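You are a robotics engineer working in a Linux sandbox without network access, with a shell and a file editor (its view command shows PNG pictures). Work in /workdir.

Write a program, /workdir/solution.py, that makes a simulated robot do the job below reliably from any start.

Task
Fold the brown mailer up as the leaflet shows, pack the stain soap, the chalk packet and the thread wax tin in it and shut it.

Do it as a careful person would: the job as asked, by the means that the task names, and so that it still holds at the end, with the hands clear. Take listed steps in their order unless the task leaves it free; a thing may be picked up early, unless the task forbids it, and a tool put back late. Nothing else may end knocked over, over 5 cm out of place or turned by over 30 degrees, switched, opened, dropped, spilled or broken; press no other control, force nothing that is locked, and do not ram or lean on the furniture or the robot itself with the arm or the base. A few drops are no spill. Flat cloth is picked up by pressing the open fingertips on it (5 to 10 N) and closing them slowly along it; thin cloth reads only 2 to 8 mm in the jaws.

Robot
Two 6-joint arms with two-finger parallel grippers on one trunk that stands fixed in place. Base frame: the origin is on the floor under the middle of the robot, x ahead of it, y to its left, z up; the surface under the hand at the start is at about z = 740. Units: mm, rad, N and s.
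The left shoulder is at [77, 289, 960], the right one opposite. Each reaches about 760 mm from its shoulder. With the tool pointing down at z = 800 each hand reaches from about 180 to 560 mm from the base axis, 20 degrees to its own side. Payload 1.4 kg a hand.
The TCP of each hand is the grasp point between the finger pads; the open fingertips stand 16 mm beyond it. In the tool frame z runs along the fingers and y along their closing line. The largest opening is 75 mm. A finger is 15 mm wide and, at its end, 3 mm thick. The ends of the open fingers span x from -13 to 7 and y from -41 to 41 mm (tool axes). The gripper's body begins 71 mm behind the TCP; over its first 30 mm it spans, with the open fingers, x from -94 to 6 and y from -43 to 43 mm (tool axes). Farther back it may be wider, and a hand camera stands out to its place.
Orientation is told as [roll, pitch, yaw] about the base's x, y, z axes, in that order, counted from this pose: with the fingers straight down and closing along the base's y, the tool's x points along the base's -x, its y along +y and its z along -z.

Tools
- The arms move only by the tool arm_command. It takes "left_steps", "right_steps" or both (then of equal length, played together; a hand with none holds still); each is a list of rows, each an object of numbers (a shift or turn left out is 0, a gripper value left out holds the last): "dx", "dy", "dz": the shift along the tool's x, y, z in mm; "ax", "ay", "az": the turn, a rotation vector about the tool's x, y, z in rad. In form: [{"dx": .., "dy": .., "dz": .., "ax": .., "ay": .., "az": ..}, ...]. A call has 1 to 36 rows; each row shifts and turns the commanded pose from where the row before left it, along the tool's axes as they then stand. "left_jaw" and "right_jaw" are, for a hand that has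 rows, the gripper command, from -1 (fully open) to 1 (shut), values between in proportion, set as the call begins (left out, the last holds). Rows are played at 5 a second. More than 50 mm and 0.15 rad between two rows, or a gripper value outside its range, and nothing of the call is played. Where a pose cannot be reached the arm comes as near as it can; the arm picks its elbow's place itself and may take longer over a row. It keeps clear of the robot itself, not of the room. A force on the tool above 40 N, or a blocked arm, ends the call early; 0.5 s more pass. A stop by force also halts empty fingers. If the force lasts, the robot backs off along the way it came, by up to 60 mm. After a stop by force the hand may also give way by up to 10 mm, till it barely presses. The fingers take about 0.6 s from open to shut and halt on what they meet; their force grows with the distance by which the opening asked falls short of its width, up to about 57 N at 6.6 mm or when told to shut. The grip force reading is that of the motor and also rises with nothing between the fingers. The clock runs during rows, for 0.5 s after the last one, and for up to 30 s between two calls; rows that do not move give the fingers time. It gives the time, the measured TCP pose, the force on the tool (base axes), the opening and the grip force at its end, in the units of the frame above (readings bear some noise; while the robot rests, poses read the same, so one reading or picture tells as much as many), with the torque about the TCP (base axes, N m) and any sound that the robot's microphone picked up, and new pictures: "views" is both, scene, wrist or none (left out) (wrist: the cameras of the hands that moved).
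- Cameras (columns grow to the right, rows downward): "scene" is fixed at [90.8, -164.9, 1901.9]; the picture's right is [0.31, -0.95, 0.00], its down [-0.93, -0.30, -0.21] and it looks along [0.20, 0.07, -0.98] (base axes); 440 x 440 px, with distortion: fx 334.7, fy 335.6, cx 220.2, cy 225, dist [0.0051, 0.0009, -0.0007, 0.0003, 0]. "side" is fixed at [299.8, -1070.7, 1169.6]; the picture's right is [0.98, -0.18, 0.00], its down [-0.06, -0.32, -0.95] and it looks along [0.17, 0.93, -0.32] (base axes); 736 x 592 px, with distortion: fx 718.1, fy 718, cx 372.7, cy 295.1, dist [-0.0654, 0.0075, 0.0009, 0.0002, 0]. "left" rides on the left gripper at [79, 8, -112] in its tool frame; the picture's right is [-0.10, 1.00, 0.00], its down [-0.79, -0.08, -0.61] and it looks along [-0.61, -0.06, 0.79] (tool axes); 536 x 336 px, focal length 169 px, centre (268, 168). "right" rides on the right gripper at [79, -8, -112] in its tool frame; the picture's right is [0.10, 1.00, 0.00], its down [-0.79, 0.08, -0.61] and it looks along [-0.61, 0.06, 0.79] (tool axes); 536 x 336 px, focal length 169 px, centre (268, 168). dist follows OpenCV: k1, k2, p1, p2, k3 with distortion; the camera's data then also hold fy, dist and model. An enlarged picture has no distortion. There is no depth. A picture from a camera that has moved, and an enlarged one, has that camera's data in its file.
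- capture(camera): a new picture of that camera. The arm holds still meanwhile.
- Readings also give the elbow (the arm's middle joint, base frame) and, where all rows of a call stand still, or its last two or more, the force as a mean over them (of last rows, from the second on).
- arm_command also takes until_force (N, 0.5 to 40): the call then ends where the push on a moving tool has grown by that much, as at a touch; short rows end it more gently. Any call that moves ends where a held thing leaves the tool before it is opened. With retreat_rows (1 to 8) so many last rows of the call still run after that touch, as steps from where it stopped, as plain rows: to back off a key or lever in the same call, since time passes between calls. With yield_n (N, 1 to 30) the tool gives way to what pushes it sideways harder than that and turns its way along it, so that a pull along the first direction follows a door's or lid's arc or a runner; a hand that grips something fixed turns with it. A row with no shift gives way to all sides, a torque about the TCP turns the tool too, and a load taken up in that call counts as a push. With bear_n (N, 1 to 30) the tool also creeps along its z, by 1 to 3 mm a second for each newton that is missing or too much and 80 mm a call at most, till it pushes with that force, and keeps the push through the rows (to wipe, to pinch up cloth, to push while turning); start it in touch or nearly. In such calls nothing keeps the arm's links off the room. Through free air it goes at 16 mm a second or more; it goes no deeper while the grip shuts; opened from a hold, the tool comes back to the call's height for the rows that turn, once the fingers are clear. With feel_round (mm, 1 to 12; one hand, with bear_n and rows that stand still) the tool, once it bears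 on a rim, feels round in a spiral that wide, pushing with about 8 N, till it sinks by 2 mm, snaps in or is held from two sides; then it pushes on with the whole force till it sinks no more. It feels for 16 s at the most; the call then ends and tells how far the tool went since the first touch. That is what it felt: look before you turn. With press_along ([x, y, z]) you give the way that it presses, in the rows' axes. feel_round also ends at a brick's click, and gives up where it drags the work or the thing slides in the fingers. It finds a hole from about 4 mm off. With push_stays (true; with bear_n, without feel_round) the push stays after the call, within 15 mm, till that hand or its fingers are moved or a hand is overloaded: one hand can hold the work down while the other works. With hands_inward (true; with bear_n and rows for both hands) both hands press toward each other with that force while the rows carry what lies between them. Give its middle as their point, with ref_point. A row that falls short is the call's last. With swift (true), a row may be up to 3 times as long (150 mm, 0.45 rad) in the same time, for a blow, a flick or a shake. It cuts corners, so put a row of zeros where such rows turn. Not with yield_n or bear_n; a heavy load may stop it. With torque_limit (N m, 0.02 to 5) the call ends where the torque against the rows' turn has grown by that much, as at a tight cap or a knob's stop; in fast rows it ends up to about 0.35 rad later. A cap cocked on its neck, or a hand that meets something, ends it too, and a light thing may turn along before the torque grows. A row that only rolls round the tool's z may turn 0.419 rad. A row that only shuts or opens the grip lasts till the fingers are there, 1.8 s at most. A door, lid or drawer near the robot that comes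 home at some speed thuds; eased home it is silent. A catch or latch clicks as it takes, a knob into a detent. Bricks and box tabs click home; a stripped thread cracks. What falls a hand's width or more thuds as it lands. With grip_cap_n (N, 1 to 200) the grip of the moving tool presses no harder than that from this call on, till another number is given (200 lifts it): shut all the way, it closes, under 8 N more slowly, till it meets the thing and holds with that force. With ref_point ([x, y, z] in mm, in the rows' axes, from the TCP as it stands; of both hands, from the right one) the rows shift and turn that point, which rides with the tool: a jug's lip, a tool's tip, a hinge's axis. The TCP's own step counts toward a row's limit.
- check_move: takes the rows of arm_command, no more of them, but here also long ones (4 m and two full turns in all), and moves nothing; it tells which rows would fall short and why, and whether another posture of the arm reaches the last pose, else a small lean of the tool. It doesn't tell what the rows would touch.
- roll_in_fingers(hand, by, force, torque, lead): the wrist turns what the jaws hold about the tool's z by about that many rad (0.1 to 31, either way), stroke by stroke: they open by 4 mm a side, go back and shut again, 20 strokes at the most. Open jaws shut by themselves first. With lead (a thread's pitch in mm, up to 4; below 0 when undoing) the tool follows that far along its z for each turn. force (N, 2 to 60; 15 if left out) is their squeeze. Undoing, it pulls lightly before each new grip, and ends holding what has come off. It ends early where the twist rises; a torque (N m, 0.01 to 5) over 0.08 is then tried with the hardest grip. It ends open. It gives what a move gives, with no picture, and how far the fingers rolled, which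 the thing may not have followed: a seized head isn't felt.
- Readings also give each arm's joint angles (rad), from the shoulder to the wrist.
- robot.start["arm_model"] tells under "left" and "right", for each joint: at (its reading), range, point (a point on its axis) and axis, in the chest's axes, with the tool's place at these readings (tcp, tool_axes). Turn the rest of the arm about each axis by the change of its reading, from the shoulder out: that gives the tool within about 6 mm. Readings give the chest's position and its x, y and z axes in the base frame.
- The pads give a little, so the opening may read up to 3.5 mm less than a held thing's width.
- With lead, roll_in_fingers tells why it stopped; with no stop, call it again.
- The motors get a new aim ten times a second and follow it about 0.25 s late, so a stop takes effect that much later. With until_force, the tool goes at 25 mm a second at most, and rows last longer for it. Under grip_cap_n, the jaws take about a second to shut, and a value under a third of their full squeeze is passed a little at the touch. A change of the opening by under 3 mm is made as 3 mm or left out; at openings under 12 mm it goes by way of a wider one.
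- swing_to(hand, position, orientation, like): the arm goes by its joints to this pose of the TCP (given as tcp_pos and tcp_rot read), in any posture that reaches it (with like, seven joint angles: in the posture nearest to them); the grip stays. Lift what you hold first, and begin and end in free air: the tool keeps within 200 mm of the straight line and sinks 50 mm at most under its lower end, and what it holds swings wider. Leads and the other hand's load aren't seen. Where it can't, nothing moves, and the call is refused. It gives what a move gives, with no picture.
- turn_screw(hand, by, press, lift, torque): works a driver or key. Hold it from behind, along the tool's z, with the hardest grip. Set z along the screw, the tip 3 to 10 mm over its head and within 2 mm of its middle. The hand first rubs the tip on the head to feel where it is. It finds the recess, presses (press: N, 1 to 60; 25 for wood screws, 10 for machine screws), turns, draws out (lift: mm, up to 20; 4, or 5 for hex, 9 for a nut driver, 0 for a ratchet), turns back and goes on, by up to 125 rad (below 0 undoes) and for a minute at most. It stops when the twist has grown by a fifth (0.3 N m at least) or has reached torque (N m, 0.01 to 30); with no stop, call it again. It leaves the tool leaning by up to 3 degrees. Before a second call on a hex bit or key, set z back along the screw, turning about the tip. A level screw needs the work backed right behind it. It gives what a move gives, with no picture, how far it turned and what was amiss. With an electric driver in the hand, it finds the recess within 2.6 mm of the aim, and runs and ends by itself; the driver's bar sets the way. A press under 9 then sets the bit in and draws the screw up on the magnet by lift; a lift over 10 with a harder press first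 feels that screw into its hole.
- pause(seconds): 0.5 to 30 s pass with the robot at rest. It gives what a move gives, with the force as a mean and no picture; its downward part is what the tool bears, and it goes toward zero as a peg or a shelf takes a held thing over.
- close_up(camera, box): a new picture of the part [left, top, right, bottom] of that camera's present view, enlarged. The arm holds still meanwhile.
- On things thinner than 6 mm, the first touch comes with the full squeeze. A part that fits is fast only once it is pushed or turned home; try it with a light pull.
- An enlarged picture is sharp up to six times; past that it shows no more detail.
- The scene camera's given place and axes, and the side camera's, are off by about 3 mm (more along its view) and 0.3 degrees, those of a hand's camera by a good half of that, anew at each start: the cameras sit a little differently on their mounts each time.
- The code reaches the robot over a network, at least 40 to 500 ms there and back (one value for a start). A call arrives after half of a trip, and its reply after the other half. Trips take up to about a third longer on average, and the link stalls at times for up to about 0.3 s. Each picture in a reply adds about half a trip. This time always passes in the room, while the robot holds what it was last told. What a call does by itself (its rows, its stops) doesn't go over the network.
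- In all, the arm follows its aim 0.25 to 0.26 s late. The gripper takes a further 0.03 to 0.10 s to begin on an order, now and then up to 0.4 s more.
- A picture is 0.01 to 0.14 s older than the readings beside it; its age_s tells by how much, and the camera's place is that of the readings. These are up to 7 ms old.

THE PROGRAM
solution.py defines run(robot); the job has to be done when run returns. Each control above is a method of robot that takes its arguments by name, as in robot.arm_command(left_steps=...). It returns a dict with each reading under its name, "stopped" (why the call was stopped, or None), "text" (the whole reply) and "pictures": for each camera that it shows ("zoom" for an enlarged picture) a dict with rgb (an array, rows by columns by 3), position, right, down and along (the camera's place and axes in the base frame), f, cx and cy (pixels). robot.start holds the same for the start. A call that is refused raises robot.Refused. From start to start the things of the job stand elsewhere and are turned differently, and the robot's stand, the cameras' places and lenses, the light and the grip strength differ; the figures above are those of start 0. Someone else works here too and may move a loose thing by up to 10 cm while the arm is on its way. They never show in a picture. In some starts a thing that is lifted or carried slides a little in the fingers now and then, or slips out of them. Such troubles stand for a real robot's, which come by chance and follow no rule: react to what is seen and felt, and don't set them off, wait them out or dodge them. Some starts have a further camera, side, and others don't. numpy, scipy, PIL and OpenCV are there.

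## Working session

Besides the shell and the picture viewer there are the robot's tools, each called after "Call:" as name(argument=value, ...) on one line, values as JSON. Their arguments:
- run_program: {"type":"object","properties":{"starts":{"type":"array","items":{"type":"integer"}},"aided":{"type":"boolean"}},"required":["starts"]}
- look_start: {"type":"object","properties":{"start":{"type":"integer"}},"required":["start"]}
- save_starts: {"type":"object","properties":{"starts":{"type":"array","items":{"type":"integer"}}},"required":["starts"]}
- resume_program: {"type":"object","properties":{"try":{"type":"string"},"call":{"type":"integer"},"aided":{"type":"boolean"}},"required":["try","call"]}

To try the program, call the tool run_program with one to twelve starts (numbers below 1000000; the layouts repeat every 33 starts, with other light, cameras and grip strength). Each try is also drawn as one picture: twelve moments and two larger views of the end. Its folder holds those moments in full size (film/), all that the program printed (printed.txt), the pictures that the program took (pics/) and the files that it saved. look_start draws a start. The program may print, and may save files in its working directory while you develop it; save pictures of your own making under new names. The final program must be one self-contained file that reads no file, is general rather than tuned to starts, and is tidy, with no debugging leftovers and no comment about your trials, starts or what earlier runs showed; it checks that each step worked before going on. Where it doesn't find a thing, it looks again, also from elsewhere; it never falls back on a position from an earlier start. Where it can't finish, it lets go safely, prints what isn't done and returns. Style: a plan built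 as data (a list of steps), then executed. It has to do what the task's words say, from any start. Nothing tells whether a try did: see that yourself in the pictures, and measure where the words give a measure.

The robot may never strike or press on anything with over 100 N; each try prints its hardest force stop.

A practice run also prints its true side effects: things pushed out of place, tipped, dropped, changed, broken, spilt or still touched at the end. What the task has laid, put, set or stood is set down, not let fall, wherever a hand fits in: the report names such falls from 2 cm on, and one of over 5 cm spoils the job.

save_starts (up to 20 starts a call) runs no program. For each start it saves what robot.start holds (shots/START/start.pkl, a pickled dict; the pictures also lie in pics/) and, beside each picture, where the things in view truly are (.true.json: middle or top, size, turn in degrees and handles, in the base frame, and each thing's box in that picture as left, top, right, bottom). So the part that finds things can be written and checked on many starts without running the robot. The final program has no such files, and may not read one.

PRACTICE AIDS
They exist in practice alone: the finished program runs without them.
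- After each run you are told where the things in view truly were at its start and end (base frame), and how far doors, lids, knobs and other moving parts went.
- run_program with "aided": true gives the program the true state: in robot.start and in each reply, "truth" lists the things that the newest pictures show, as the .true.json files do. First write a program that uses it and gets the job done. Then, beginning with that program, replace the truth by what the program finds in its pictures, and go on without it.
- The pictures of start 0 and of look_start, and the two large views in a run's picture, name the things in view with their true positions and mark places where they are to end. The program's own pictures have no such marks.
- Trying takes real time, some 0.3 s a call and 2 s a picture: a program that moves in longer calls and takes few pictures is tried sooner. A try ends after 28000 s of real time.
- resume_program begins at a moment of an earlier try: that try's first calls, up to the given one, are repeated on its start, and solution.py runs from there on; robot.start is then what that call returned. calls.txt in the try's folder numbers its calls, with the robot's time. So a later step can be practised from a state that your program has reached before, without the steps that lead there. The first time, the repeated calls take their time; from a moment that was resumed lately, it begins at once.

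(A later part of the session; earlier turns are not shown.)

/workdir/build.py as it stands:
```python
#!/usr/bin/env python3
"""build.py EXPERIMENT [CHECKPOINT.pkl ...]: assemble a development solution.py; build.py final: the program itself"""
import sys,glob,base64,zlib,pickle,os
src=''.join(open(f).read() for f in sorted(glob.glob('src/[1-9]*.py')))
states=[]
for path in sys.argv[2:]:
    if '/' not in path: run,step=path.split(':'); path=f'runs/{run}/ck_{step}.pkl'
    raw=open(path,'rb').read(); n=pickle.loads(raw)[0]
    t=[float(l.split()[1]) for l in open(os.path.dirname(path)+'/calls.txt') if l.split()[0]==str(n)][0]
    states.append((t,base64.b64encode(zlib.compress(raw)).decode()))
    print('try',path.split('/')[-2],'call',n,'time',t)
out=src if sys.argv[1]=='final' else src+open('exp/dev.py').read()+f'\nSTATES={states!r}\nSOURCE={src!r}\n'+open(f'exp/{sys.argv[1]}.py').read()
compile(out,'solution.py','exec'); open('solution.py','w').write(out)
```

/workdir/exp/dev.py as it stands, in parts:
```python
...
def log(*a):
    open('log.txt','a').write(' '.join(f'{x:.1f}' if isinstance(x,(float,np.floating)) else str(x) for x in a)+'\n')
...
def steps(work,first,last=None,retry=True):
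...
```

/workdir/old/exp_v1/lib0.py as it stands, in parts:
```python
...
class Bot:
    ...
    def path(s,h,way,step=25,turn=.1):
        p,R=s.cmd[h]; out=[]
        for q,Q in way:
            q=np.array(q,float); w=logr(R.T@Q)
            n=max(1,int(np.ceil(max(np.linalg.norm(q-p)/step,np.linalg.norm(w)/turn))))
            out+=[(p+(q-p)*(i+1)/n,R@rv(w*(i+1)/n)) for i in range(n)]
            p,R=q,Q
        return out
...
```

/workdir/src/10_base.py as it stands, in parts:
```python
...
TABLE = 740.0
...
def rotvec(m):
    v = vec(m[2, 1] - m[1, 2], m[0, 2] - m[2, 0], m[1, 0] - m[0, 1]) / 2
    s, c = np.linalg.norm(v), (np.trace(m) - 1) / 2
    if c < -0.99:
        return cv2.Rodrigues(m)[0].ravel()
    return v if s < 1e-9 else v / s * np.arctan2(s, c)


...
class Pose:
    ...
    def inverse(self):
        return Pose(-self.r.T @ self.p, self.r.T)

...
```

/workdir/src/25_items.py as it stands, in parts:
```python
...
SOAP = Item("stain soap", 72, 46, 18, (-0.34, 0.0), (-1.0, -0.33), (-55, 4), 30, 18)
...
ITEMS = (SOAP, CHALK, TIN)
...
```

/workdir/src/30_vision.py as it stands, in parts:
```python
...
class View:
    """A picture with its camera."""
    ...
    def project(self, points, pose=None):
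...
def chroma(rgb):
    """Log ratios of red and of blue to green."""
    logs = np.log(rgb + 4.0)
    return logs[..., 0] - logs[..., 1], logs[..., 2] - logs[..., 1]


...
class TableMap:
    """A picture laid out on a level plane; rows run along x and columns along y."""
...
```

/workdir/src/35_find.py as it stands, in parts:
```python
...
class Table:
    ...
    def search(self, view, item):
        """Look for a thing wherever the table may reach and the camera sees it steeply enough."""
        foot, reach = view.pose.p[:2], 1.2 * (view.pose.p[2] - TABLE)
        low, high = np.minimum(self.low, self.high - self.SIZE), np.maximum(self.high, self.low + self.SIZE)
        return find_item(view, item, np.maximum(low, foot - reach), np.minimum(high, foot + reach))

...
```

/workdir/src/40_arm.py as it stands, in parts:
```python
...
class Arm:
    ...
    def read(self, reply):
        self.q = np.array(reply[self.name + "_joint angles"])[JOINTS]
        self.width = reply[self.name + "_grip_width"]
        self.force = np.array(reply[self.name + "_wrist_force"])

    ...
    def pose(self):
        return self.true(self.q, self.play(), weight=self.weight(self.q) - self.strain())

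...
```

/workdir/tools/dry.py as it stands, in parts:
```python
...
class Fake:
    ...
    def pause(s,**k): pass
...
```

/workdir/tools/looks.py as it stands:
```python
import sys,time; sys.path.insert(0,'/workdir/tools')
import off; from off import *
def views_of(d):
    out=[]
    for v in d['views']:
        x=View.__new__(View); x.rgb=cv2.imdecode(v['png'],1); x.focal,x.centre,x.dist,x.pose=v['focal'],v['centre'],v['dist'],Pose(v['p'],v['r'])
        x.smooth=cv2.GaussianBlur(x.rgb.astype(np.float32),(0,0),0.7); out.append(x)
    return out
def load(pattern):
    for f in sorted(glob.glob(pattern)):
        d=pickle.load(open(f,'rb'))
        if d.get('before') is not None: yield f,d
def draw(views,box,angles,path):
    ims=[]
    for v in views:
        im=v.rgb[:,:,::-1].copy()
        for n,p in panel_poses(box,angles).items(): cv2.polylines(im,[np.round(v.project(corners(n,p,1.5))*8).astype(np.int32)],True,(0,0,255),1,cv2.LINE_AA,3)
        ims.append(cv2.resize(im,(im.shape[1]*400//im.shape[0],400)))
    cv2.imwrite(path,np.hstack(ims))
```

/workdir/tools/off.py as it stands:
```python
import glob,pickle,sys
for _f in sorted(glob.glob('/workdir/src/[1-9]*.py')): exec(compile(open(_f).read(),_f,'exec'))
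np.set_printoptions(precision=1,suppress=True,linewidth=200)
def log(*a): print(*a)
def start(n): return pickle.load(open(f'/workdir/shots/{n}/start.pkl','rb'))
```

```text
truly, at the end (base frame, mm): brown mailer middle [375.0, -5.0, 741.0], turned -90.0 degrees; stain soap middle [376.0, 54.0, 752.0], turned -3.0 degrees; brown mailer inside top [379.0, -5.0, 743.0], turned -90.0 degrees; chalk packet middle [356.0, -6.0, 751.0], turned 89.0 degrees; thread wax tin middle [401.0, -57.0, 751.0], turned 105.0 degrees; brown mailer left wall top middle [375.0, 95.0, 811.0], turned to 88.5 degrees (shut 90.0, open 0.0); brown mailer right wall top middle [376.0, -105.0, 811.0], turned to 89.6 degrees (shut 90.0, open 0.0); brown mailer left front ear middle [341.0, 95.0, 775.0], turned to 89.5 degrees (shut 90.0, open 0.0); brown mailer right front ear middle [341.0, -105.0, 775.0], turned to 89.5 degrees (shut 90.0, open 0.0); brown mailer left outer wall middle [375.0, 99.0, 776.0], turned to 89.6 degrees (shut 90.0, open 0.0); brown mailer right outer wall middle [376.0, -108.0, 776.0], turned to 89.6 degrees (shut 90.0, open 0.0); brown mailer left lid wing middle [376.0, 87.0, 782.0], turned to 91.1 degrees (shut 90.0, open 0.0); brown mailer right lid wing middle [377.0, -96.0, 782.0], turned to 90.8 degrees (shut 90.0, open 0.0); brown mailer left inner wall middle [375.0, 92.0, 777.0], turned to 90.9 degrees (shut 90.0, open 0.0); brown mailer right inner wall middle [376.0, -101.0, 777.0], turned to 89.8 degrees (shut 90.0, open 0.0); brown mailer left back ear middle [409.0, 95.0, 774.0], turned to 89.6 degrees (shut 90.0, open 0.0)
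truly, parts that move: brown mailer right lid wing turns from 90 (shut) to 0 (open) degrees: 0 at the start, 0 to 170.8 on the way, 90.8 at the end; brown mailer right back ear turns from 90 (shut) to 0 (open) degrees: 0 at the start, -23.7 to 161.4 on the way, 89.6 at the end; brown mailer right wall top turns from 90 (shut) to 0 (open) degrees: 0 at the start, -0.5 to 97.7 on the way, 89.6 at the end; brown mailer right outer wall turns from 90 (shut) to 0 (open) degrees: 0 at the start, -0.1 to 90.4 on the way, 89.6 at the end; brown mailer right inner wall turns from 90 (shut) to 0 (open) degrees: 0 at the start, 0 to 110.1 on the way, 89.8 at the end; brown mailer lid turns from 90 (shut) to 0 (open) degrees: -0 at the start, -10.7 to 91.2 on the way, 91.2 at the end; brown mailer back wall turns from 90 (shut) to 0 (open) degrees: -0 at the start, -0.1 to 146.2 on the way, 91 at the end; brown mailer tuck flap turns from 90 (shut) to 0 (open) degrees: -0 at the start, -0.7 to 115.4 on the way, 88.4 at the end
Trouble at 'clear the table round the blank': the chalk packet is not between the fingers.
Trouble at 'slide the blank within reach': an arm was stopped in row 9 (right hand): the force on the tool passed its limit at 40 N (the readings are from after the stop).
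Trouble at 'fold the right ears in': INJECTED.
Trouble at 'fold the left ears in': INJECTED.
Trouble at 'pack the stain soap': INJECTED.
Trouble at 'fold the tuck and shut the lid': INJECTED.

start 75: the program ran to its end; ended at 1462 s after 825 calls; force stops 0; side effects: none; picture: runs/124_start75/film.png
truly, at the start (base frame, mm): brown mailer middle [463.0, -65.0, 741.0], turned 36.0 degrees; stain soap middle [492.0, 253.0, 749.0], turned 1.0 degrees; brown mailer inside top [460.0, -62.0, 743.0], turned 36.0 degrees; chalk packet middle [386.0, 314.0, 748.0], turned -15.0 degrees; thread wax tin middle [598.0, -419.0, 748.0], turned 142.0 degrees; brown mailer left inner wall middle [290.0, -190.0, 741.0], turned to 0.0 degrees (shut 90.0, open 0.0); brown mailer left front ear middle [415.0, -217.0, 741.0], turned to -0.0 degrees (shut 90.0, open 0.0); brown mailer left wall top middle [321.0, -169.0, 741.0], turned to 0.0 degrees (shut 90.0, open 0.0); brown mailer tuck flap middle [297.0, 162.0, 741.0], turned to -0.0 degrees (shut 90.0, open 0.0); brown mailer left outer wall middle [351.0, -146.0, 741.0], turned to 0.0 degrees (shut 90.0, open 0.0); brown mailer right lid wing middle [446.0, 159.0, 741.0], turned to 0.0 degrees (shut 90.0, open 0.0)
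truly, at the end (base frame, mm): brown mailer middle [394.0, -12.0, 741.0], turned -90.0 degrees; stain soap middle [397.0, 45.0, 752.0], turned -1.0 degrees; brown mailer inside top [398.0, -12.0, 743.0], turned -90.0 degrees; chalk packet middle [378.0, -8.0, 751.0], turned 5.0 degrees; thread wax tin middle [421.0, -74.0, 751.0], turned 153.0 degrees; brown mailer right wall top middle [394.0, -112.0, 811.0], turned to 87.4 degrees (shut 90.0, open 0.0); brown mailer left wall top middle [394.0, 88.0, 811.0], turned to 87.4 degrees (shut 90.0, open 0.0); brown mailer right front ear middle [359.0, -112.0, 775.0], turned to 89.5 degrees (shut 90.0, open 0.0); brown mailer left front ear middle [360.0, 88.0, 775.0], turned to 89.5 degrees (shut 90.0, open 0.0); brown mailer right outer wall middle [394.0, -116.0, 776.0], turned to 89.6 degrees (shut 90.0, open 0.0); brown mailer right lid wing middle [395.0, -104.0, 782.0], turned to 89.9 degrees (shut 90.0, open 0.0); brown mailer right inner wall middle [394.0, -108.0, 777.0], turned to 92.0 degrees (shut 90.0, open 0.0); brown mailer left outer wall middle [394.0, 91.0, 776.0], turned to 89.6 degrees (shut 90.0, open 0.0); brown mailer left lid wing middle [396.0, 80.0, 782.0], turned to 90.3 degrees (shut 90.0, open 0.0); brown mailer left inner wall middle [394.0, 84.0, 777.0], turned to 92.0 degrees (shut 90.0, open 0.0); brown mailer right back ear middle [427.0, -112.0, 774.0], turned to 89.6 degrees (shut 90.0, open 0.0)
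truly, parts that move: brown mailer left inner wall turns from 90 (shut) to 0 (open) degrees: 0 at the start, -0.1 to 112.7 on the way, 92 at the end; brown mailer left front ear turns from 90 (shut) to 0 (open) degrees: -0 at the start, -14.2 to 152.3 on the way, 89.5 at the end; brown mailer left wall top turns from 90 (shut) to 0 (open) degrees: 0 at the start, -0.1 to 99.2 on the way, 87.4 at the end; brown mailer tuck flap turns from 90 (shut) to 0 (open) degrees: -0 at the start, -0 to 121.5 on the way, 88.1 at the end; brown mailer left outer wall turns from 90 (shut) to 0 (open) degrees: 0 at the start, -0.1 to 90.4 on the way, 89.6 at the end; brown mailer right lid wing turns from 90 (shut) to 0 (open) degrees: 0 at the start, 0 to 167.9 on the way, 89.9 at the end; brown mailer lid turns from 90 (shut) to 0 (open) degrees: -0 at the start, -9.7 to 91.5 on the way, 91.5 at the end; brown mailer left lid wing turns from 90 (shut) to 0 (open) degrees: 0 at the start, 0 to 168.7 on the way, 90.3 at the end
Trouble at 'fold the front wall up': INJECTED.
Trouble at 'fold the right ears in': the right front ear stands at 72 degrees.
Trouble at 'roll the left side wall in': INJECTED.
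Trouble at 'pack the thread wax tin': INJECTED.
Trouble at 'fold the tuck and shut the lid': INJECTED.

start 77: the program ran to its end; ended at 1601 s after 873 calls; force stops 2, the hardest at 40 N; side effects: none; picture: runs/124_start77/film.png
truly, at the start (base frame, mm): brown mailer middle [386.0, 27.0, 741.0], turned -90.0 degrees; stain soap middle [674.0, 365.0, 749.0], turned -121.0 degrees; brown mailer inside top [390.0, 27.0, 743.0], turned -90.0 degrees; chalk packet middle [663.0, 255.0, 748.0], turned 104.0 degrees; thread wax tin middle [617.0, -275.0, 748.0], turned -91.0 degrees; brown mailer right front ear middle [291.0, -100.0, 741.0], turned to -0.0 degrees (shut 90.0, open 0.0); brown mailer left wall top middle [387.0, 203.0, 741.0], turned to 0.0 degrees (shut 90.0, open 0.0); brown mailer left outer wall middle [386.0, 165.0, 741.0], turned to 0.0 degrees (shut 90.0, open 0.0); brown mailer left inner wall middle [387.0, 240.0, 741.0], turned to 0.0 degrees (shut 90.0, open 0.0); brown mailer right outer wall middle [385.0, -111.0, 741.0], turned to 0.0 degrees (shut 90.0, open 0.0); brown mailer left front ear middle [292.0, 155.0, 741.0], turned to -0.0 degrees (shut 90.0, open 0.0); brown mailer right wall top middle [385.0, -149.0, 741.0], turned to 0.0 degrees (shut 90.0, open 0.0); brown mailer front wall middle [290.0, 27.0, 741.0], turned to 0.0 degrees (shut 90.0, open 0.0); brown mailer right inner wall middle [385.0, -186.0, 741.0], turned to 0.0 degrees (shut 90.0, open 0.0); brown mailer left back ear middle [481.0, 154.0, 741.0], turned to 0.0 degrees (shut 90.0, open 0.0); brown mailer right back ear middle [480.0, -101.0, 741.0], turned to 0.0 degrees (shut 90.0, open 0.0)
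truly, at the end (base frame, mm): brown mailer middle [392.0, -6.0, 741.0], turned -92.0 degrees; stain soap middle [399.0, 53.0, 752.0], turned 176.0 degrees; brown mailer inside top [396.0, -7.0, 743.0], turned -92.0 degrees; chalk packet middle [374.0, -6.0, 751.0], turned 89.0 degrees; thread wax tin middle [420.0, -61.0, 751.0], turned -94.0 degrees; brown mailer right wall top middle [389.0, -107.0, 811.0], turned to 86.5 degrees (shut 90.0, open 0.0); brown mailer left wall top middle [396.0, 94.0, 811.0], turned to 88.1 degrees (shut 90.0, open 0.0); brown mailer right front ear middle [355.0, -105.0, 775.0], turned to 89.5 degrees (shut 90.0, open 0.0); brown mailer right outer wall middle [389.0, -110.0, 776.0], turned to 89.6 degrees (shut 90.0, open 0.0); brown mailer right lid wing middle [391.0, -98.0, 782.0], turned to 90.4 degrees (shut 90.0, open 0.0); brown mailer left front ear middle [361.0, 95.0, 775.0], turned to 89.8 degrees (shut 90.0, open 0.0); brown mailer right inner wall middle [389.0, -103.0, 777.0], turned to 92.9 degrees (shut 90.0, open 0.0); brown mailer left outer wall middle [396.0, 97.0, 776.0], turned to 89.6 degrees (shut 90.0, open 0.0); brown mailer left lid wing middle [396.0, 86.0, 782.0], turned to 90.0 degrees (shut 90.0, open 0.0); brown mailer left inner wall middle [395.0, 90.0, 777.0], turned to 91.3 degrees (shut 90.0, open 0.0); brown mailer right back ear middle [423.0, -107.0, 774.0], turned to 89.6 degrees (shut 90.0, open 0.0)
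truly, parts that move: brown mailer right front ear turns from 90 (shut) to 0 (open) degrees: -0 at the start, -9.7 to 152.2 on the way, 89.5 at the end; brown mailer left wall top turns from 90 (shut) to 0 (open) degrees: 0 at the start, 0 to 98.4 on the way, 88.1 at the end; brown mailer left outer wall turns from 90 (shut) to 0 (open) degrees: 0 at the start, -0.1 to 90.4 on the way, 89.6 at the end; brown mailer left inner wall turns from 90 (shut) to 0 (open) degrees: 0 at the start, -0.1 to 111.8 on the way, 91.3 at the end; brown mailer right outer wall turns from 90 (shut) to 0 (open) degrees: 0 at the start, -0.1 to 90.4 on the way, 89.6 at the end; brown mailer left front ear turns from 90 (shut) to 0 (open) degrees: -0 at the start, -9.7 to 157.9 on the way, 89.8 at the end; brown mailer right wall top turns from 90 (shut) to 0 (open) degrees: 0 at the start, -0.4 to 89.6 on the way, 86.5 at the end; brown mailer front wall turns from 90 (shut) to 0 (open) degrees: 0 at the start, -1 to 139.7 on the way, 89.4 at the end
Trouble at 'clear the table round the blank': the stain soap does not get to a free place.
Trouble at 'clear the table round the blank': an arm was stopped in row 1 (left hand): the force on the tool passed its limit at 40 N (the readings are from after the stop).
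Trouble at 'fold the front wall up': INJECTED.
Trouble at 'fold the right ears in': INJECTED.
Trouble at 'roll the right side wall in': INJECTED.
Trouble at 'roll the left side wall in': an arm was stopped in row 6 (left hand): the force on the tool passed its limit at 40 N (the readings are from after the stop).
Trouble at 'fold the tuck and shut the lid': INJECTED.

start 78: the program ran to its end; ended at 1408 s after 653 calls; force stops 0; side effects: none; picture: runs/124_start78/film.png
truly, at the start (base frame, mm): brown mailer middle [311.0, -117.0, 741.0], turned -88.0 degrees; stain soap middle [429.0, 141.0, 749.0], turned 67.0 degrees; brown mailer inside top [315.0, -116.0, 743.0], turned -88.0 degrees; chalk packet middle [594.0, 304.0, 748.0], turned -32.0 degrees; thread wax tin middle [523.0, -338.0, 748.0], turned -7.0 degrees; brown mailer left inner wall middle [302.0, 96.0, 741.0], turned to 0.0 degrees (shut 90.0, open 0.0); brown mailer right outer wall middle [317.0, -255.0, 741.0], turned to 0.0 degrees (shut 90.0, open 0.0); brown mailer left wall top middle [304.0, 59.0, 741.0], turned to 0.0 degrees (shut 90.0, open 0.0); brown mailer right wall top middle [319.0, -292.0, 741.0], turned to 0.0 degrees (shut 90.0, open 0.0); brown mailer left outer wall middle [306.0, 21.0, 741.0], turned to 0.0 degrees (shut 90.0, open 0.0); brown mailer right back ear middle [411.0, -240.0, 741.0], turned to 0.0 degrees (shut 90.0, open 0.0); brown mailer right front ear middle [222.0, -248.0, 741.0], turned to -0.0 degrees (shut 90.0, open 0.0); brown mailer left back ear middle [401.0, 15.0, 741.0], turned to 0.0 degrees (shut 90.0, open 0.0); brown mailer right inner wall middle [320.0, -330.0, 741.0], turned to 0.0 degrees (shut 90.0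, open 0.0); brown mailer back wall middle [407.0, -113.0, 741.0], turned to -0.0 degrees (shut 90.0, open 0.0); brown mailer front wall middle [216.0, -121.0, 741.0], turned to 0.0 degrees (shut 90.0, open 0.0)
truly, at the end (base frame, mm): brown mailer middle [418.0, 21.0, 741.0], turned -83.0 degrees; stain soap middle [391.0, 392.0, 749.0], turned -164.0 degrees; brown mailer inside top [421.0, 22.0, 743.0], turned -83.0 degrees; chalk packet middle [524.0, 393.0, 748.0], turned 12.0 degrees; thread wax tin middle [523.0, -338.0, 748.0], turned -7.0 degrees; brown mailer right inner wall middle [431.0, -98.0, 825.0], turned to 61.6 degrees (shut 90.0, open 0.0); brown mailer right front ear middle [392.0, -83.0, 777.0], turned to 88.4 degrees (shut 90.0, open 0.0); brown mailer right wall top middle [434.0, -124.0, 800.0], turned to 25.8 degrees (shut 90.0, open 0.0); brown mailer right outer wall middle [432.0, -102.0, 769.0], turned to 52.5 degrees (shut 90.0, open 0.0); brown mailer left front ear middle [369.0, 115.0, 777.0], turned to 93.3 degrees (shut 90.0, open 0.0); brown mailer right back ear middle [475.0, -75.0, 782.0], turned to 84.7 degrees (shut 90.0, open 0.0); brown mailer front wall middle [353.0, 14.0, 776.0], turned to 84.8 degrees (shut 90.0, open 0.0); brown mailer left back ear middle [452.0, 125.0, 782.0], turned to 91.4 degrees (shut 90.0, open 0.0); brown mailer left outer wall middle [402.0, 159.0, 742.0], turned to 0.5 degrees (shut 90.0, open 0.0); brown mailer right lid wing middle [533.0, -84.0, 864.0], turned to -0.5 degrees (shut 90.0, open 0.0); brown mailer left wall top middle [397.0, 196.0, 742.0], turned to 0.5 degrees (shut 90.0, open 0.0)
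truly, parts that move: brown mailer left inner wall turns from 90 (shut) to 0 (open) degrees: 0 at the start, 0 to 1.1 on the way, 0.5 at the end; brown mailer right outer wall turns from 90 (shut) to 0 (open) degrees: 0 at the start, -0.8 to 93.2 on the way, 52.5 at the end; brown mailer left wall top turns from 90 (shut) to 0 (open) degrees: 0 at the start, -0.1 to 1.1 on the way, 0.5 at the end; brown mailer right wall top turns from 90 (shut) to 0 (open) degrees: 0 at the start, -0.4 to 58.3 on the way, 25.8 at the end; brown mailer left outer wall turns from 90 (shut) to 0 (open) degrees: 0 at the start, -0.1 to 2.4 on the way, 0.5 at the end; brown mailer right back ear turns from 90 (shut) to 0 (open) degrees: 0 at the start, -7.7 to 150.9 on the way, 84.7 at the end; brown mailer right front ear turns from 90 (shut) to 0 (open) degrees: -0 at the start, -13.6 to 150.4 on the way, 88.4 at the end; brown mailer left back ear turns from 90 (shut) to 0 (open) degrees: 0 at the start, -7.7 to 155.3 on the way, 91.4 at the end
Trouble at 'crease the front wall': INJECTED.
Trouble at 'fold the front wall up': INJECTED.
Trouble at 'fold the front wall up': the front stands at 64 degrees.
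Trouble at 'fold the back wall up': INJECTED.
Trouble at 'roll the right side wall in': the right side flap has jammed between the fingers.
Trouble at 'roll the right side wall in': the right side flap has jammed between the fingers.
Trouble at 'roll the right side wall in': the right side flap has jammed between the fingers.
Trouble at 'roll the right side wall in': the right side flap has jammed between the fingers.
Trouble at 'roll the right side wall in': the right side flap has jammed between the fingers.
Trouble at 'roll the right side wall in': the right side flap has jammed between the fingers.

start 79: the program ran to its end; ended at 1256 s after 734 calls; force stops 1, the hardest at 40 N; side effects: none; picture: runs/124_start79/film.png
truly, at the start (base frame, mm): brown mailer middle [575.0, 57.0, 741.0], turned 74.0 degrees; stain soap middle [492.0, 430.0, 749.0], turned -114.0 degrees; brown mailer inside top [571.0, 59.0, 743.0], turned 74.0 degrees; chalk packet middle [411.0, 336.0, 748.0], turned 73.0 degrees; thread wax tin middle [502.0, -341.0, 748.0], turned -134.0 degrees; brown mailer left lid wing middle [359.0, -3.0, 741.0], turned to 0.0 degrees (shut 90.0, open 0.0); brown mailer left back ear middle [448.0, -39.0, 741.0], turned to 0.0 degrees (shut 90.0, open 0.0); brown mailer left inner wall middle [515.0, -147.0, 741.0], turned to 0.0 degrees (shut 90.0, open 0.0); brown mailer left wall top middle [526.0, -111.0, 741.0], turned to 0.0 degrees (shut 90.0, open 0.0); brown mailer left outer wall middle [536.0, -75.0, 741.0], turned to 0.0 degrees (shut 90.0, open 0.0); brown mailer tuck flap middle [305.0, 136.0, 741.0], turned to -0.0 degrees (shut 90.0, open 0.0); brown mailer right lid wing middle [424.0, 224.0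, 741.0], turned to 0.0 degrees (shut 90.0, open 0.0); brown mailer lid middle [392.0, 110.0, 741.0], turned to -0.0 degrees (shut 90.0, open 0.0); brown mailer back wall middle [482.0, 84.0, 741.0], turned to -0.0 degrees (shut 90.0, open 0.0); brown mailer right back ear middle [519.0, 206.0, 741.0], turned to 0.0 degrees (shut 90.0, open 0.0); brown mailer left front ear middle [630.0, -91.0, 741.0], turned to -0.0 degrees (shut 90.0, open 0.0)
truly, at the end (base frame, mm): brown mailer middle [375.0, -15.0, 741.0], turned -85.0 degrees; stain soap middle [371.0, 44.0, 752.0], turned -179.0 degrees; brown mailer inside top [379.0, -15.0, 743.0], turned -85.0 degrees; chalk packet middle [352.0, -17.0, 751.0], turned 95.0 degrees; thread wax tin middle [405.0, -67.0, 751.0], turned -124.0 degrees; brown mailer right wall top middle [383.0, -115.0, 811.0], turned to 88.8 degrees (shut 90.0, open 0.0); brown mailer left wall top middle [366.0, 85.0, 811.0], turned to 89.8 degrees (shut 90.0, open 0.0); brown mailer right front ear middle [349.0, -118.0, 775.0], turned to 89.6 degrees (shut 90.0, open 0.0); brown mailer right lid wing middle [380.0, -107.0, 789.0], turned to 89.9 degrees (shut 90.0, open 0.0); brown mailer left lid wing middle [365.0, 76.0, 789.0], turned to 90.2 degrees (shut 90.0, open 0.0); brown mailer right outer wall middle [383.0, -118.0, 776.0], turned to 89.6 degrees (shut 90.0, open 0.0); brown mailer left front ear middle [332.0, 82.0, 775.0], turned to 89.6 degrees (shut 90.0, open 0.0); brown mailer right inner wall middle [383.0, -111.0, 777.0], turned to 90.6 degrees (shut 90.0, open 0.0); brown mailer left outer wall middle [366.0, 88.0, 776.0], turned to 89.6 degrees (shut 90.0, open 0.0); brown mailer left inner wall middle [366.0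, 81.0, 777.0], turned to 89.6 degrees (shut 90.0, open 0.0); brown mailer right back ear middle [416.0, -112.0, 774.0], turned to 89.6 degrees (shut 90.0, open 0.0)
truly, parts that move: brown mailer left lid wing turns from 90 (shut) to 0 (open) degrees: 0 at the start, 0 to 168.7 on the way, 90.2 at the end; brown mailer left back ear turns from 90 (shut) to 0 (open) degrees: 0 at the start, -22.7 to 155.2 on the way, 89.6 at the end; brown mailer left inner wall turns from 90 (shut) to 0 (open) degrees: 0 at the start, -0.1 to 110.1 on the way, 89.6 at the end; brown mailer left wall top turns from 90 (shut) to 0 (open) degrees: 0 at the start, -0.1 to 98.5 on the way, 89.8 at the end; brown mailer left outer wall turns from 90 (shut) to 0 (open) degrees: 0 at the start, -0.1 to 90.4 on the way, 89.6 at the end; brown mailer tuck flap turns from 90 (shut) to 0 (open) degrees: -0 at the start, -0.3 to 115.7 on the way, 94.8 at the end; brown mailer right lid wing turns from 90 (shut) to 0 (open) degrees: 0 at the start, 0 to 168.3 on the way, 89.9 at the end; brown mailer lid turns from 90 (shut) to 0 (open) degrees: -0 at the start, -11.2 to 84.5 on the way, 84.4 at the end
Trouble at 'slide the blank within reach': an arm was stopped in row 6 (right hand): the force on the tool passed its limit at 40 N (the readings are from after the stop).
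Trouble at 'fold the right ears in': INJECTED.
Trouble at 'pack the stain soap': INJECTED.
Trouble at 'fold the left wing': INJECTED.
Trouble at 'fold the tuck and shut the lid': INJECTED.
```

```bash
cd /workdir && for d in runs/118_* runs/120_* runs/122_* runs/124_*; do python3 - $d <<'EOF'
import sys,re
L=open(sys.argv[1]+'/log.txt').read().split('\n')
def last(tag,key):
    x=[l for l in L if re.match(r'\[\d+\] '+tag+':',l)]
    if not x: return '-'
    m=re.search(r' '+key+r'=(\S+)',x[-1]); return m[1] if m else '?'
print('%s F %s B %s/%s/%s lid %s'%(sys.argv[1][5:].replace('start',''),last('fold_front','front'),last('fold_back','back'),last('fold_ears_r','back'),last('fold_ears_l','back'),last('fold_back','lid')),end=' ; ')
EOF
done
```

```text
118_0 F 84 B 86/72/70 lid 1 ; 118_10 F 85 B 84/66/68 lid 1 ; 118_12 F 85 B 85/70/70 lid 1 ; 118_13 F 84 B 87/76/74 lid 1 ; 118_14 F 84 B 84/70/68 lid 1 ; 118_15 F 84 B 85/66/68 lid 1 ; 118_16 F 84 B 85/70/70 lid 1 ; 118_17 F 83 B 85/70/70 lid 1 ; 118_18 F 83 B 85/72/72 lid 1 ; 118_19 F 84 B 86/70/68 lid 1 ; 118_5 F 84 B 85(79)/74/72 lid 0(10) ; 118_9 F 84 B 85/68(73)/70 lid 1 ; 120_33 F 84 B 85(80)/70/70 lid 1(10) ; 120_34 F - B -/-/- lid - ; 120_35 F 85 B 86/72/72 lid 1 ; 120_36 F 83 B 86/70/70 lid 1 ; 120_37 F 83 B 85/70/72 lid 1 ; 120_39 F 84 B 86/70/72 lid 1 ; 120_40 F 84 B 85/70/68 lid 1 ; 120_41 F 84 B 86/70/74 lid 1 ; 120_43 F 85 B 86/70/72 lid 0 ; 120_44 F 85 B 85/72/68 lid 1 ; 120_45 F 85 B 85/68/70 lid 1 ; 120_46 F 82 B 85/72/68 lid 1 ; 122_34 F 81 B 85/70/70 lid 1 ; 122_38 F 84 B 86/74/72 lid 0(4) ; 122_42 F 84 B 85/68/68 lid 1 ; 122_47 F 83 B 86/70/68 lid 1 ; 122_48 F 84 B 86/72/70 lid 1 ; 122_49 F 84 B 85/70/70 lid 1 ; 122_50 F 84 B 86/72/74 lid 1 ; 122_51 F 84 B 86(80)/72/70 lid 1(10) ; 122_52 F 84 B 88/72/74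 lid 1 ; 122_67 F 84 B 84/64/70 lid 1 ; 122_7 F 84 B 85/72/70 lid 1 ; 122_76 F 85 B 86/72/70 lid 1(4) ; 124_66 F 84 B 86/72/72 lid 1 ; 124_68 F 83 B 85/70/72 lid 1 ; 124_69 F 84 B 70/56/56 lid ? ; 124_70 F 82 B 85/70/72 lid 1 ; 124_71 F 72 B 85/76/74 lid 1 ; 124_72 F 83 B 85/70/68 lid ? ; 124_73 F 83 B 86/72/70 lid 1 ; 124_74 F 84 B 86/70/70 lid 1 ; 124_75 F 84 B 85/68/68 lid ? ; 124_77 F 83 B 85/70/72 lid 1 ; 124_78 F 84 B 76/62/60 lid 1 ; 124_79 F 83 B 86/72/72 lid 1(5) ; 
```

```bash
cd /workdir && sed -n '1,/slide_blank:/p' runs/124_start77/log.txt | sed -E 's/ felt.*w / w /; s/the force on the tool.*@//; s/the force on the tool.*//' | cut -c1-150 | head -60
```

```text
    [5] zoom stain soap: 671 359 60 true 674 365 749 y-121 t0
    [5] zoom chalk packet: 660 251 104 true 663 255 748 y104 t0
    [5] zoom thread wax tin: 613 -281 90 true 617 -275 748 y-91 t0
[23] calibrate_l_7:  | box 386 27 -90 tilt 0 err -4.4 -7.3 -0.0
[41] calibrate_r_7:  | box 386 27 -90 tilt 0 err -4.3 -7.3 -0.0
    [43] left chalk packet: 662 249 104 true 663 255 748 y104 t0
    [57] left chalk packet: 405 391 105 true 408 397 748 y105 t0
    [59] left stain soap: None true 674 365 749 y-121 t0
    [63] scene stain soap: 671 359 60 true 674 365 749 y-121 t0
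    [65] left stain soap: None true 674 365 749 y-121 t0
    [69] scene stain soap: 671 358 60 true 674 365 749 y-121 t0
    [71] left stain soap: None true 674 365 749 y-121 t0
    [75] scene stain soap: 671 358 60 true 674 365 749 y-121 t0
    [77] left stain soap: None true 674 365 749 y-121 t0
    [81] scene stain soap: 671 359 60 true 674 365 749 y-121 t0
    [83] left stain soap: None true 674 365 749 y-121 t0
    [87] scene stain soap: 671 359 60 true 674 365 749 y-121 t0
    [89] left stain soap: 695 380 60 true 674 365 749 y-121 t0
    [91] left stain soap: 655 353 59 true 674 365 749 y-121 t0
[91] TROUBLE in clear_table : <run_path>.Failed: the stain soap does not get to a free place @ ['clear_table:1387', 'set_aside:1380']
     l tip [-334.4  285.5   90.9] miss [ 2.1 -0.4 -2.6] read [ -1.1 -10.8   1.4] w 74.9
     r tip [ 273.1 -104.3  296.1] miss [ 3.3 -2.7 -3.9] read [ 1.   0.1 -0.5] w 74.9
[93] trouble:  | box 386 27 -90 tilt 0 err -4.3 -7.3 -0.0
[100] clear_table:  | box 386 27 -90 tilt 0 err -4.3 -7.3 -0.0
    [102] left stain soap: 672 363 60 true 674 365 749 y-121 t0
   note 106 ['stopped in row 1 (left hand): 
[106] TROUBLE in clear_table : <run_path>.Failed: an arm was stopped in row 1 (left hand):  ['clear_table:1387', 'set_aside:1370', 'pick:1290', 'follo
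     l tip [-340.9  279.1   21.6] miss [0. 0. 0.] read [-0.4 -2.9  0.6] w 74.9
     r tip [ 272.9 -104.6  296. ] miss [0. 0. 0.] read [ 0.5 -0.3  0.4] w 74.9
[108] trouble:  | box 386 27 -90 tilt 0 err -4.3 -7.3 -0.0
[115] clear_table:  | box 386 27 -90 tilt 0 err -4.3 -7.2 -0.0
    [116] scene stain soap: 677 361 59 true 679 368 749 y-120 t0
    [118] left stain soap: 678 364 61 true 679 368 749 y-120 t0
    [132] left stain soap: 529 378 11 true 528 383 749 y-169 t0
[136] clear_table:  | box 386 27 -90 tilt 0 err -4.3 -7.3 -0.0
[144] slide_blank:  | box 400 -2 -47 tilt 0 err -4.1 -6.7 -0.2
```

```bash
cd /workdir && python3 - <<'EOF'
import sys; sys.path.insert(0,'/workdir/tools')
from looks import *
ims=[]
for n in (59,89,91,102,118):
    d=pickle.load(open(f'runs/124_start77/look_{n:04d}.pkl','rb')); v=views_of(d)[0]
    t=d['truth']['stain soap']; c=np.array(t['centre'])
    plan=TableMap(v,TABLE+18,1.0,c[:2]-110,c[:2]+110)
    red,blue=chroma(plan.rgb); item=SOAP
    mask=(red > item.red[0]) & (red < item.red[1]) & (blue > item.blue[0]) & (blue < item.blue[1]) & plan.seen
    ims.append(np.vstack([cv2.resize(v.rgb[:,:,::-1],(350,220)),np.hstack([plan.rgb[:,:,::-1].astype(np.uint8)[:,25:200],np.dstack([mask*255]*3).astype(np.uint8)[:,25:200]])]))
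    print(n,v.pose.p,v.pose.r[:,2]*100)
cv2.imwrite('v/a.png',np.hstack(ims))
EOF
```

```text
59 [569.9 204.  868.7] [ 53.8  81.3 -22.1]
89 [579.  207.  875.9] [ 54.9  81.5 -18.8]
91 [554.2 260.7 876.3] [ 76.2  61.5 -20.2]
102 [551.5 202.8 870.8] [ 54.8  80.7 -21.9]
118 [547.8 231.2 872.3] [ 68.5  69.3 -22.4]
```

View /workdir/v/a.png

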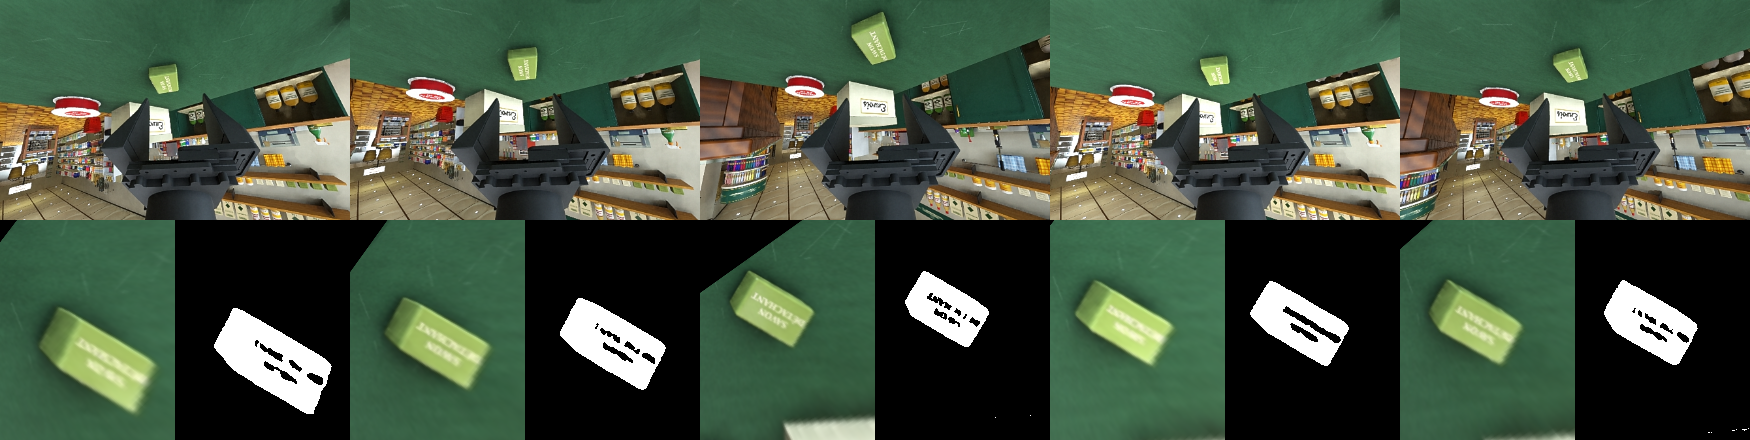

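```bash
cd /workdir && python3 - <<'EOF'
import sys,json; sys.path.insert(0,'/workdir/tools')
from looks import *
fs=sorted(glob.glob('runs/124_start77/pics/*_left.png'))
for n in (43,57,59,65,71,77,83,89,91,102,118,132):
    d=pickle.load(open(f'runs/124_start77/look_{n:04d}.pkl','rb')); v=views_of(d)[0]
    f=min(fs[:40],key=lambda f:np.abs(cv2.imread(f)[:,:,::-1].astype(int)-v.rgb).mean() if cv2.imread(f).shape==v.rgb.shape else 999)
    j=json.load(open(f[:-4]+'.json')); j['rgb']=v.rgb; nom=View(j).pose
    name=d['tag'][6:]; t=d['truth'][name]; item=next(i for i in ITEMS if i.name==name); c=np.array(t['centre'])
    tw=nom.inverse()*v.pose
    # pitch error that puts the item's blob on its true place
    red,blue=chroma(v.smooth); m=((red > item.red[0]) & (red < item.red[1]) & (blue > item.blue[0]) & (blue < item.blue[1])).astype(np.uint8)
    m=cv2.morphologyEx(m,cv2.MORPH_CLOSE,np.ones((7,7)))
    uv=v.project(c+(-4.4,-7.3,0)); k,lab,st,cen=cv2.connectedComponentsWithStats(m); i=min([i for i in range(1,k) if st[i,4]>150],key=lambda i:np.linalg.norm(cen[i]-uv))
    print(n,f[-12:],'nominal',nom.p,'est-nom',v.pose.p-nom.p,np.degrees(rotvec(tw.r)),'px off',cen[i]-uv,j.get('age_s'))
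EOF
sed -n 56,60p runs/124_start77/calls.txt
```

```text
43 055_left.png nominal [503.5 231.1 903.5] est-nom [-6.5 -9.3  2.1] [2.9 0.5 2.1] px off [ 0.2 -1.1] 0.08
57 073_left.png nominal [248.5 370.7 890.2] est-nom [ -4.7 -14.    0.3] [ 3.3 -0.1  0.6] px off [ 0.6 -1.7] 0.078
59 075_left.png nominal [574.4 216.4 867.8] est-nom [ -4.5 -12.4   0.9] [0.6 0.1 3. ] px off [-12.3  15.1] 0.08
65 082_left.png nominal [583.9 216.1 875.9] est-nom [ -3.5 -11.3   0.3] [0.4 0.1 2.8] px off [-23.4  35.4] 0.081
71 089_left.png nominal [581.  216.4 872.6] est-nom [ -5.2 -10.9  -0.9] [0.7 0.3 3.2] px off [-15.1  21.9] 0.095
77 096_left.png nominal [579.2 217.  867.6] est-nom [ -3.8 -11.8   1.3] [0.4 0.3 2.9] px off [-13.1  17.9] 0.088
83 103_left.png nominal [580.4 217.9 867.8] est-nom [ -5.5 -11.1  -1.3] [0.8 0.3 3.3] px off [-11.3  14.5] 0.089
89 110_left.png nominal [581.9 218.1 873.3] est-nom [ -2.9 -11.1   2.6] [0.1 0.3 2.5] px off [-7.6  8.3] 0.106
91 113_left.png nominal [560.3 276.5 877.5] est-nom [ -6.1 -15.8  -1.2] [2.  0.5 3. ] px off [  2.7 -16.3] 0.105
102 125_left.png nominal [557.6 213.7 871.2] est-nom [ -6.1 -10.9  -0.4] [0.8 0.3 3.4] px off [-1.1 -1.6] 0.104
118 143_left.png nominal [554.6 242.2 872.3] est-nom [ -6.8 -11.   -0. ] [1.6 0.3 3.2] px off [-1.6 -1.9] 0.089
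132 159_left.png nominal [345.6 368.7 856.4] est-nom [ -5.3 -13.5  -1.2] [3.2 0.1 0.5] px off [ 0.4 -2.4] 0.1
56 103.8 s arm_command
57 104.0 s capture
58 109.0 s arm_command
59 109.1 s capture
60 113.7 s arm_command
```

```bash
cd /workdir && cat > exp/t1.py <<'EOF'
_glance=glance
def glance(work,hand,item,near,hidden=0):
    if item is SOAP:
        a=work.arms[hand]
        for i in range(4):
            log('q',np.degrees(a.q),'lag',np.degrees(a.sent-a.q),'tip',a.pose().p,'goal',a.goal.p,'force',a.force,'t',work.body.robot.lastmove['time'])
            log(work.body.robot.lastmove['text'][:300].replace('\n',' '))
            _glance(work,hand,item,near,40)
            a.read(work.body.robot.pause(seconds=0.5))
        raise SystemExit
    return _glance(work,hand,item,near,hidden)
def experiment(work,nxt):
    steps(work,nxt,'clear_table')
EOF
python3 build.py t1 124_start77:clear_table
```

```text
try 124_start77 call 41 time 78.2
```

Call:
resume_program(try="124_start77", call=41, aided=true)

```text
start 77: the program ran to its end; ended at 115 s after 25 calls; force stops 0; side effects: none; picture: runs/125_start77/film.png
truly, at the start (base frame, mm): brown mailer middle [386.0, 27.0, 741.0], turned -90.0 degrees; stain soap middle [674.0, 365.0, 749.0], turned -121.0 degrees; brown mailer inside top [390.0, 27.0, 743.0], turned -90.0 degrees; chalk packet middle [663.0, 255.0, 748.0], turned 104.0 degrees; thread wax tin middle [617.0, -275.0, 748.0], turned -91.0 degrees; brown mailer right front ear middle [291.0, -100.0, 741.0], turned to -0.0 degrees (shut 90.0, open 0.0); brown mailer left wall top middle [387.0, 203.0, 741.0], turned to 0.0 degrees (shut 90.0, open 0.0); brown mailer left outer wall middle [386.0, 165.0, 741.0], turned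 to 0.0 degrees (shut 90.0, open 0.0); brown mailer left inner wall middle [387.0, 240.0, 741.0], turned to 0.0 degrees (shut 90.0, open 0.0); brown mailer right outer wall middle [385.0, -111.0, 741.0], turned to 0.0 degrees (shut 90.0, open 0.0); brown mailer left front ear middle [292.0, 155.0, 741.0], turned to -0.0 degrees (shut 90.0, open 0.0); brown mailer right wall top middle [385.0, -149.0, 741.0], turned to 0.0 degrees (shut 90.0, open 0.0); brown mailer front wall middle [290.0, 27.0, 741.0], turned to 0.0 degrees (shut 90.0, open 0.0); brown mailer right inner wall middle [385.0, -186.0, 741.0], turned to 0.0 degrees (shut 90.0, open 0.0); brown mailer left back ear middle [481.0, 154.0, 741.0], turned to 0.0 degrees (shut 90.0, open 0.0); brown mailer right back ear middle [480.0, -101.0, 741.0], turned to 0.0 degrees (shut 90.0, open 0.0)
truly, at the end (base frame, mm): brown mailer middle [386.0, 27.0, 741.0], turned -90.0 degrees; stain soap middle [674.0, 365.0, 749.0], turned -121.0 degrees; brown mailer inside top [390.0, 27.0, 743.0], turned -90.0 degrees; chalk packet middle [415.0, 398.0, 748.0], turned 105.0 degrees; thread wax tin middle [617.0, -275.0, 748.0], turned -91.0 degrees; brown mailer left lid wing middle [577.0, 144.0, 741.0], turned to 0.0 degrees (shut 90.0, open 0.0); brown mailer left back ear middle [481.0, 154.0, 741.0], turned to 0.0 degrees (shut 90.0, open 0.0); parcel ribbon middle [900.0, 300.0, 754.0], turned -90.0 degrees; dispatch box middle [880.0, 480.0, 800.0], turned -87.0 degrees; brown mailer left inner wall middle [387.0, 240.0, 741.0], turned to 0.0 degrees (shut 90.0, open 0.0); brown mailer left wall top middle [387.0, 203.0, 741.0], turned to 0.0 degrees (shut 90.0, open 0.0); brown mailer tuck flap middle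 [667.0, 26.0, 741.0], turned to -0.0 degrees (shut 90.0, open 0.0); brown mailer left outer wall middle [386.0, 165.0, 741.0], turned to 0.0 degrees (shut 90.0, open 0.0); brown mailer lid middle [576.0, 26.0, 741.0], turned to -0.0 degrees (shut 90.0, open 0.0); brown mailer right inner wall middle [385.0, -186.0, 741.0], turned to 0.0 degrees (shut 90.0, open 0.0); brown mailer right wall top middle [385.0, -149.0, 741.0], turned to 0.0 degrees (shut 90.0, open 0.0)
truly, parts that move: brown mailer right front ear turns from 90 (shut) to 0 (open) degrees: -0 at the start, -0 to -0 on the way, -0 at the end; brown mailer left wall top turns from 90 (shut) to 0 (open) degrees: 0 at the start, 0 to 0 on the way, 0 at the end; brown mailer left outer wall turns from 90 (shut) to 0 (open) degrees: 0 at the start, 0 to 0 on the way, 0 at the end; brown mailer left inner wall turns from 90 (shut) to 0 (open) degrees: 0 at the start, 0 to 0 on the way, 0 at the end; brown mailer right outer wall turns from 90 (shut) to 0 (open) degrees: 0 at the start, 0 to 0 on the way, 0 at the end; brown mailer left front ear turns from 90 (shut) to 0 (open) degrees: -0 at the start, -0 to -0 on the way, -0 at the end; brown mailer right wall top turns from 90 (shut) to 0 (open) degrees: 0 at the start, 0 to 0 on the way, 0 at the end; brown mailer front wall turns from 90 (shut) to 0 (open) degrees: 0 at the start, 0 to 0 on the way, 0 at the end
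```

```bash
cd /workdir && cut -c1-330 runs/125_start77/log.txt
```

```text
    [43] left chalk packet: 655 250 104 true 663 255 748 y104 t0
    [57] left chalk packet: 412 393 104 true 415 398 748 y105 t0
q [  3.5  70.9  28.7  57.3 124.4  58.1] lag [0.3 0.9 0.3 0.3 1.3 0.6] tip [654.  328.  829.1] goal [653.3 327.4 833.5] force [-9.5  1.4 -1.1] t 109.2
time: 109.2 left_tcp_pos: [653.5, 326.7, 841.7] left_tcp_rot: [-0.077, -0.705, 1.107] left_wrist_force: [-9.5, 1.4, -1.1] left_torque: [-0.07, -0.06, -0.05] left_grip_width: 74.9 left_grip_force: 0.1 left_joint angles: [0.061, 1.237, 0.0, 0.501, 1.0, 2.171, 1.014] left_elbow: [328.9, 282.9, 1046.0] 
    [59] left stain soap: None true 674 365 749 y-121 t0
q [  3.5  71.2  28.6  57.7 124.6  58.2] lag [ 0.3  0.6  0.4 -0.1  1.1  0.5] tip [651.9 328.9 826.3] goal [653.3 327.4 833.5] force [-8.4  2.3 -0.7] t 110.7
time: 110.7 left_tcp_pos: [651.9, 327.2, 839.5] left_tcp_rot: [-0.063, -0.704, 1.1] left_wrist_force: [-8.4, 2.3, -0.7] left_mean force: [-8.61, 1.22, -0.19] left_torque: [-0.07, -0.02, -0.05] left_grip_width: 74.9 left_grip_force: 0.0 left_joint angles: [0.061, 1.243, 0.0, 0.499, 1.007, 2.175, 1.01
    [61] left stain soap: 683 367 60 true 674 365 749 y-121 t0
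q [  3.6  71.2  28.6  57.7 124.6  58.2] lag [ 0.2  0.6  0.4 -0.1  1.1  0.5] tip [652.  327.1 826.3] goal [653.3 327.4 833.5] force [-7.3  1.5 -0.3] t 112.2
time: 112.2 left_tcp_pos: [651.9, 327.1, 839.6] left_tcp_rot: [-0.064, -0.703, 1.099] left_wrist_force: [-7.3, 1.5, -0.3] left_mean force: [-8.14, 1.17, -0.07] left_torque: [-0.05, -0.01, -0.05] left_grip_width: 74.9 left_grip_force: 0.1 left_joint angles: [0.063, 1.243, 0.0, 0.499, 1.007, 2.175, 1.
    [63] left stain soap: 683 365 60 true 674 365 749 y-121 t0
q [  3.6  71.2  28.5  57.8 124.6  58.2] lag [ 0.2  0.6  0.5 -0.2  1.1  0.5] tip [651.9 327.1 826.8] goal [653.3 327.4 833.5] force [-7.7  1.6 -0.1] t 113.7
time: 113.7 left_tcp_pos: [652.0, 327.1, 839.6] left_tcp_rot: [-0.064, -0.703, 1.099] left_wrist_force: [-7.7, 1.6, -0.1] left_mean force: [-7.92, 1.41, -0.07] left_torque: [-0.06, 0.02, -0.06] left_grip_width: 74.9 left_grip_force: 0.1 left_joint angles: [0.063, 1.243, 0.0, 0.497, 1.009, 2.175, 1.0
    [65] left stain soap: 683 366 60 true 674 365 749 y-121 t0
```

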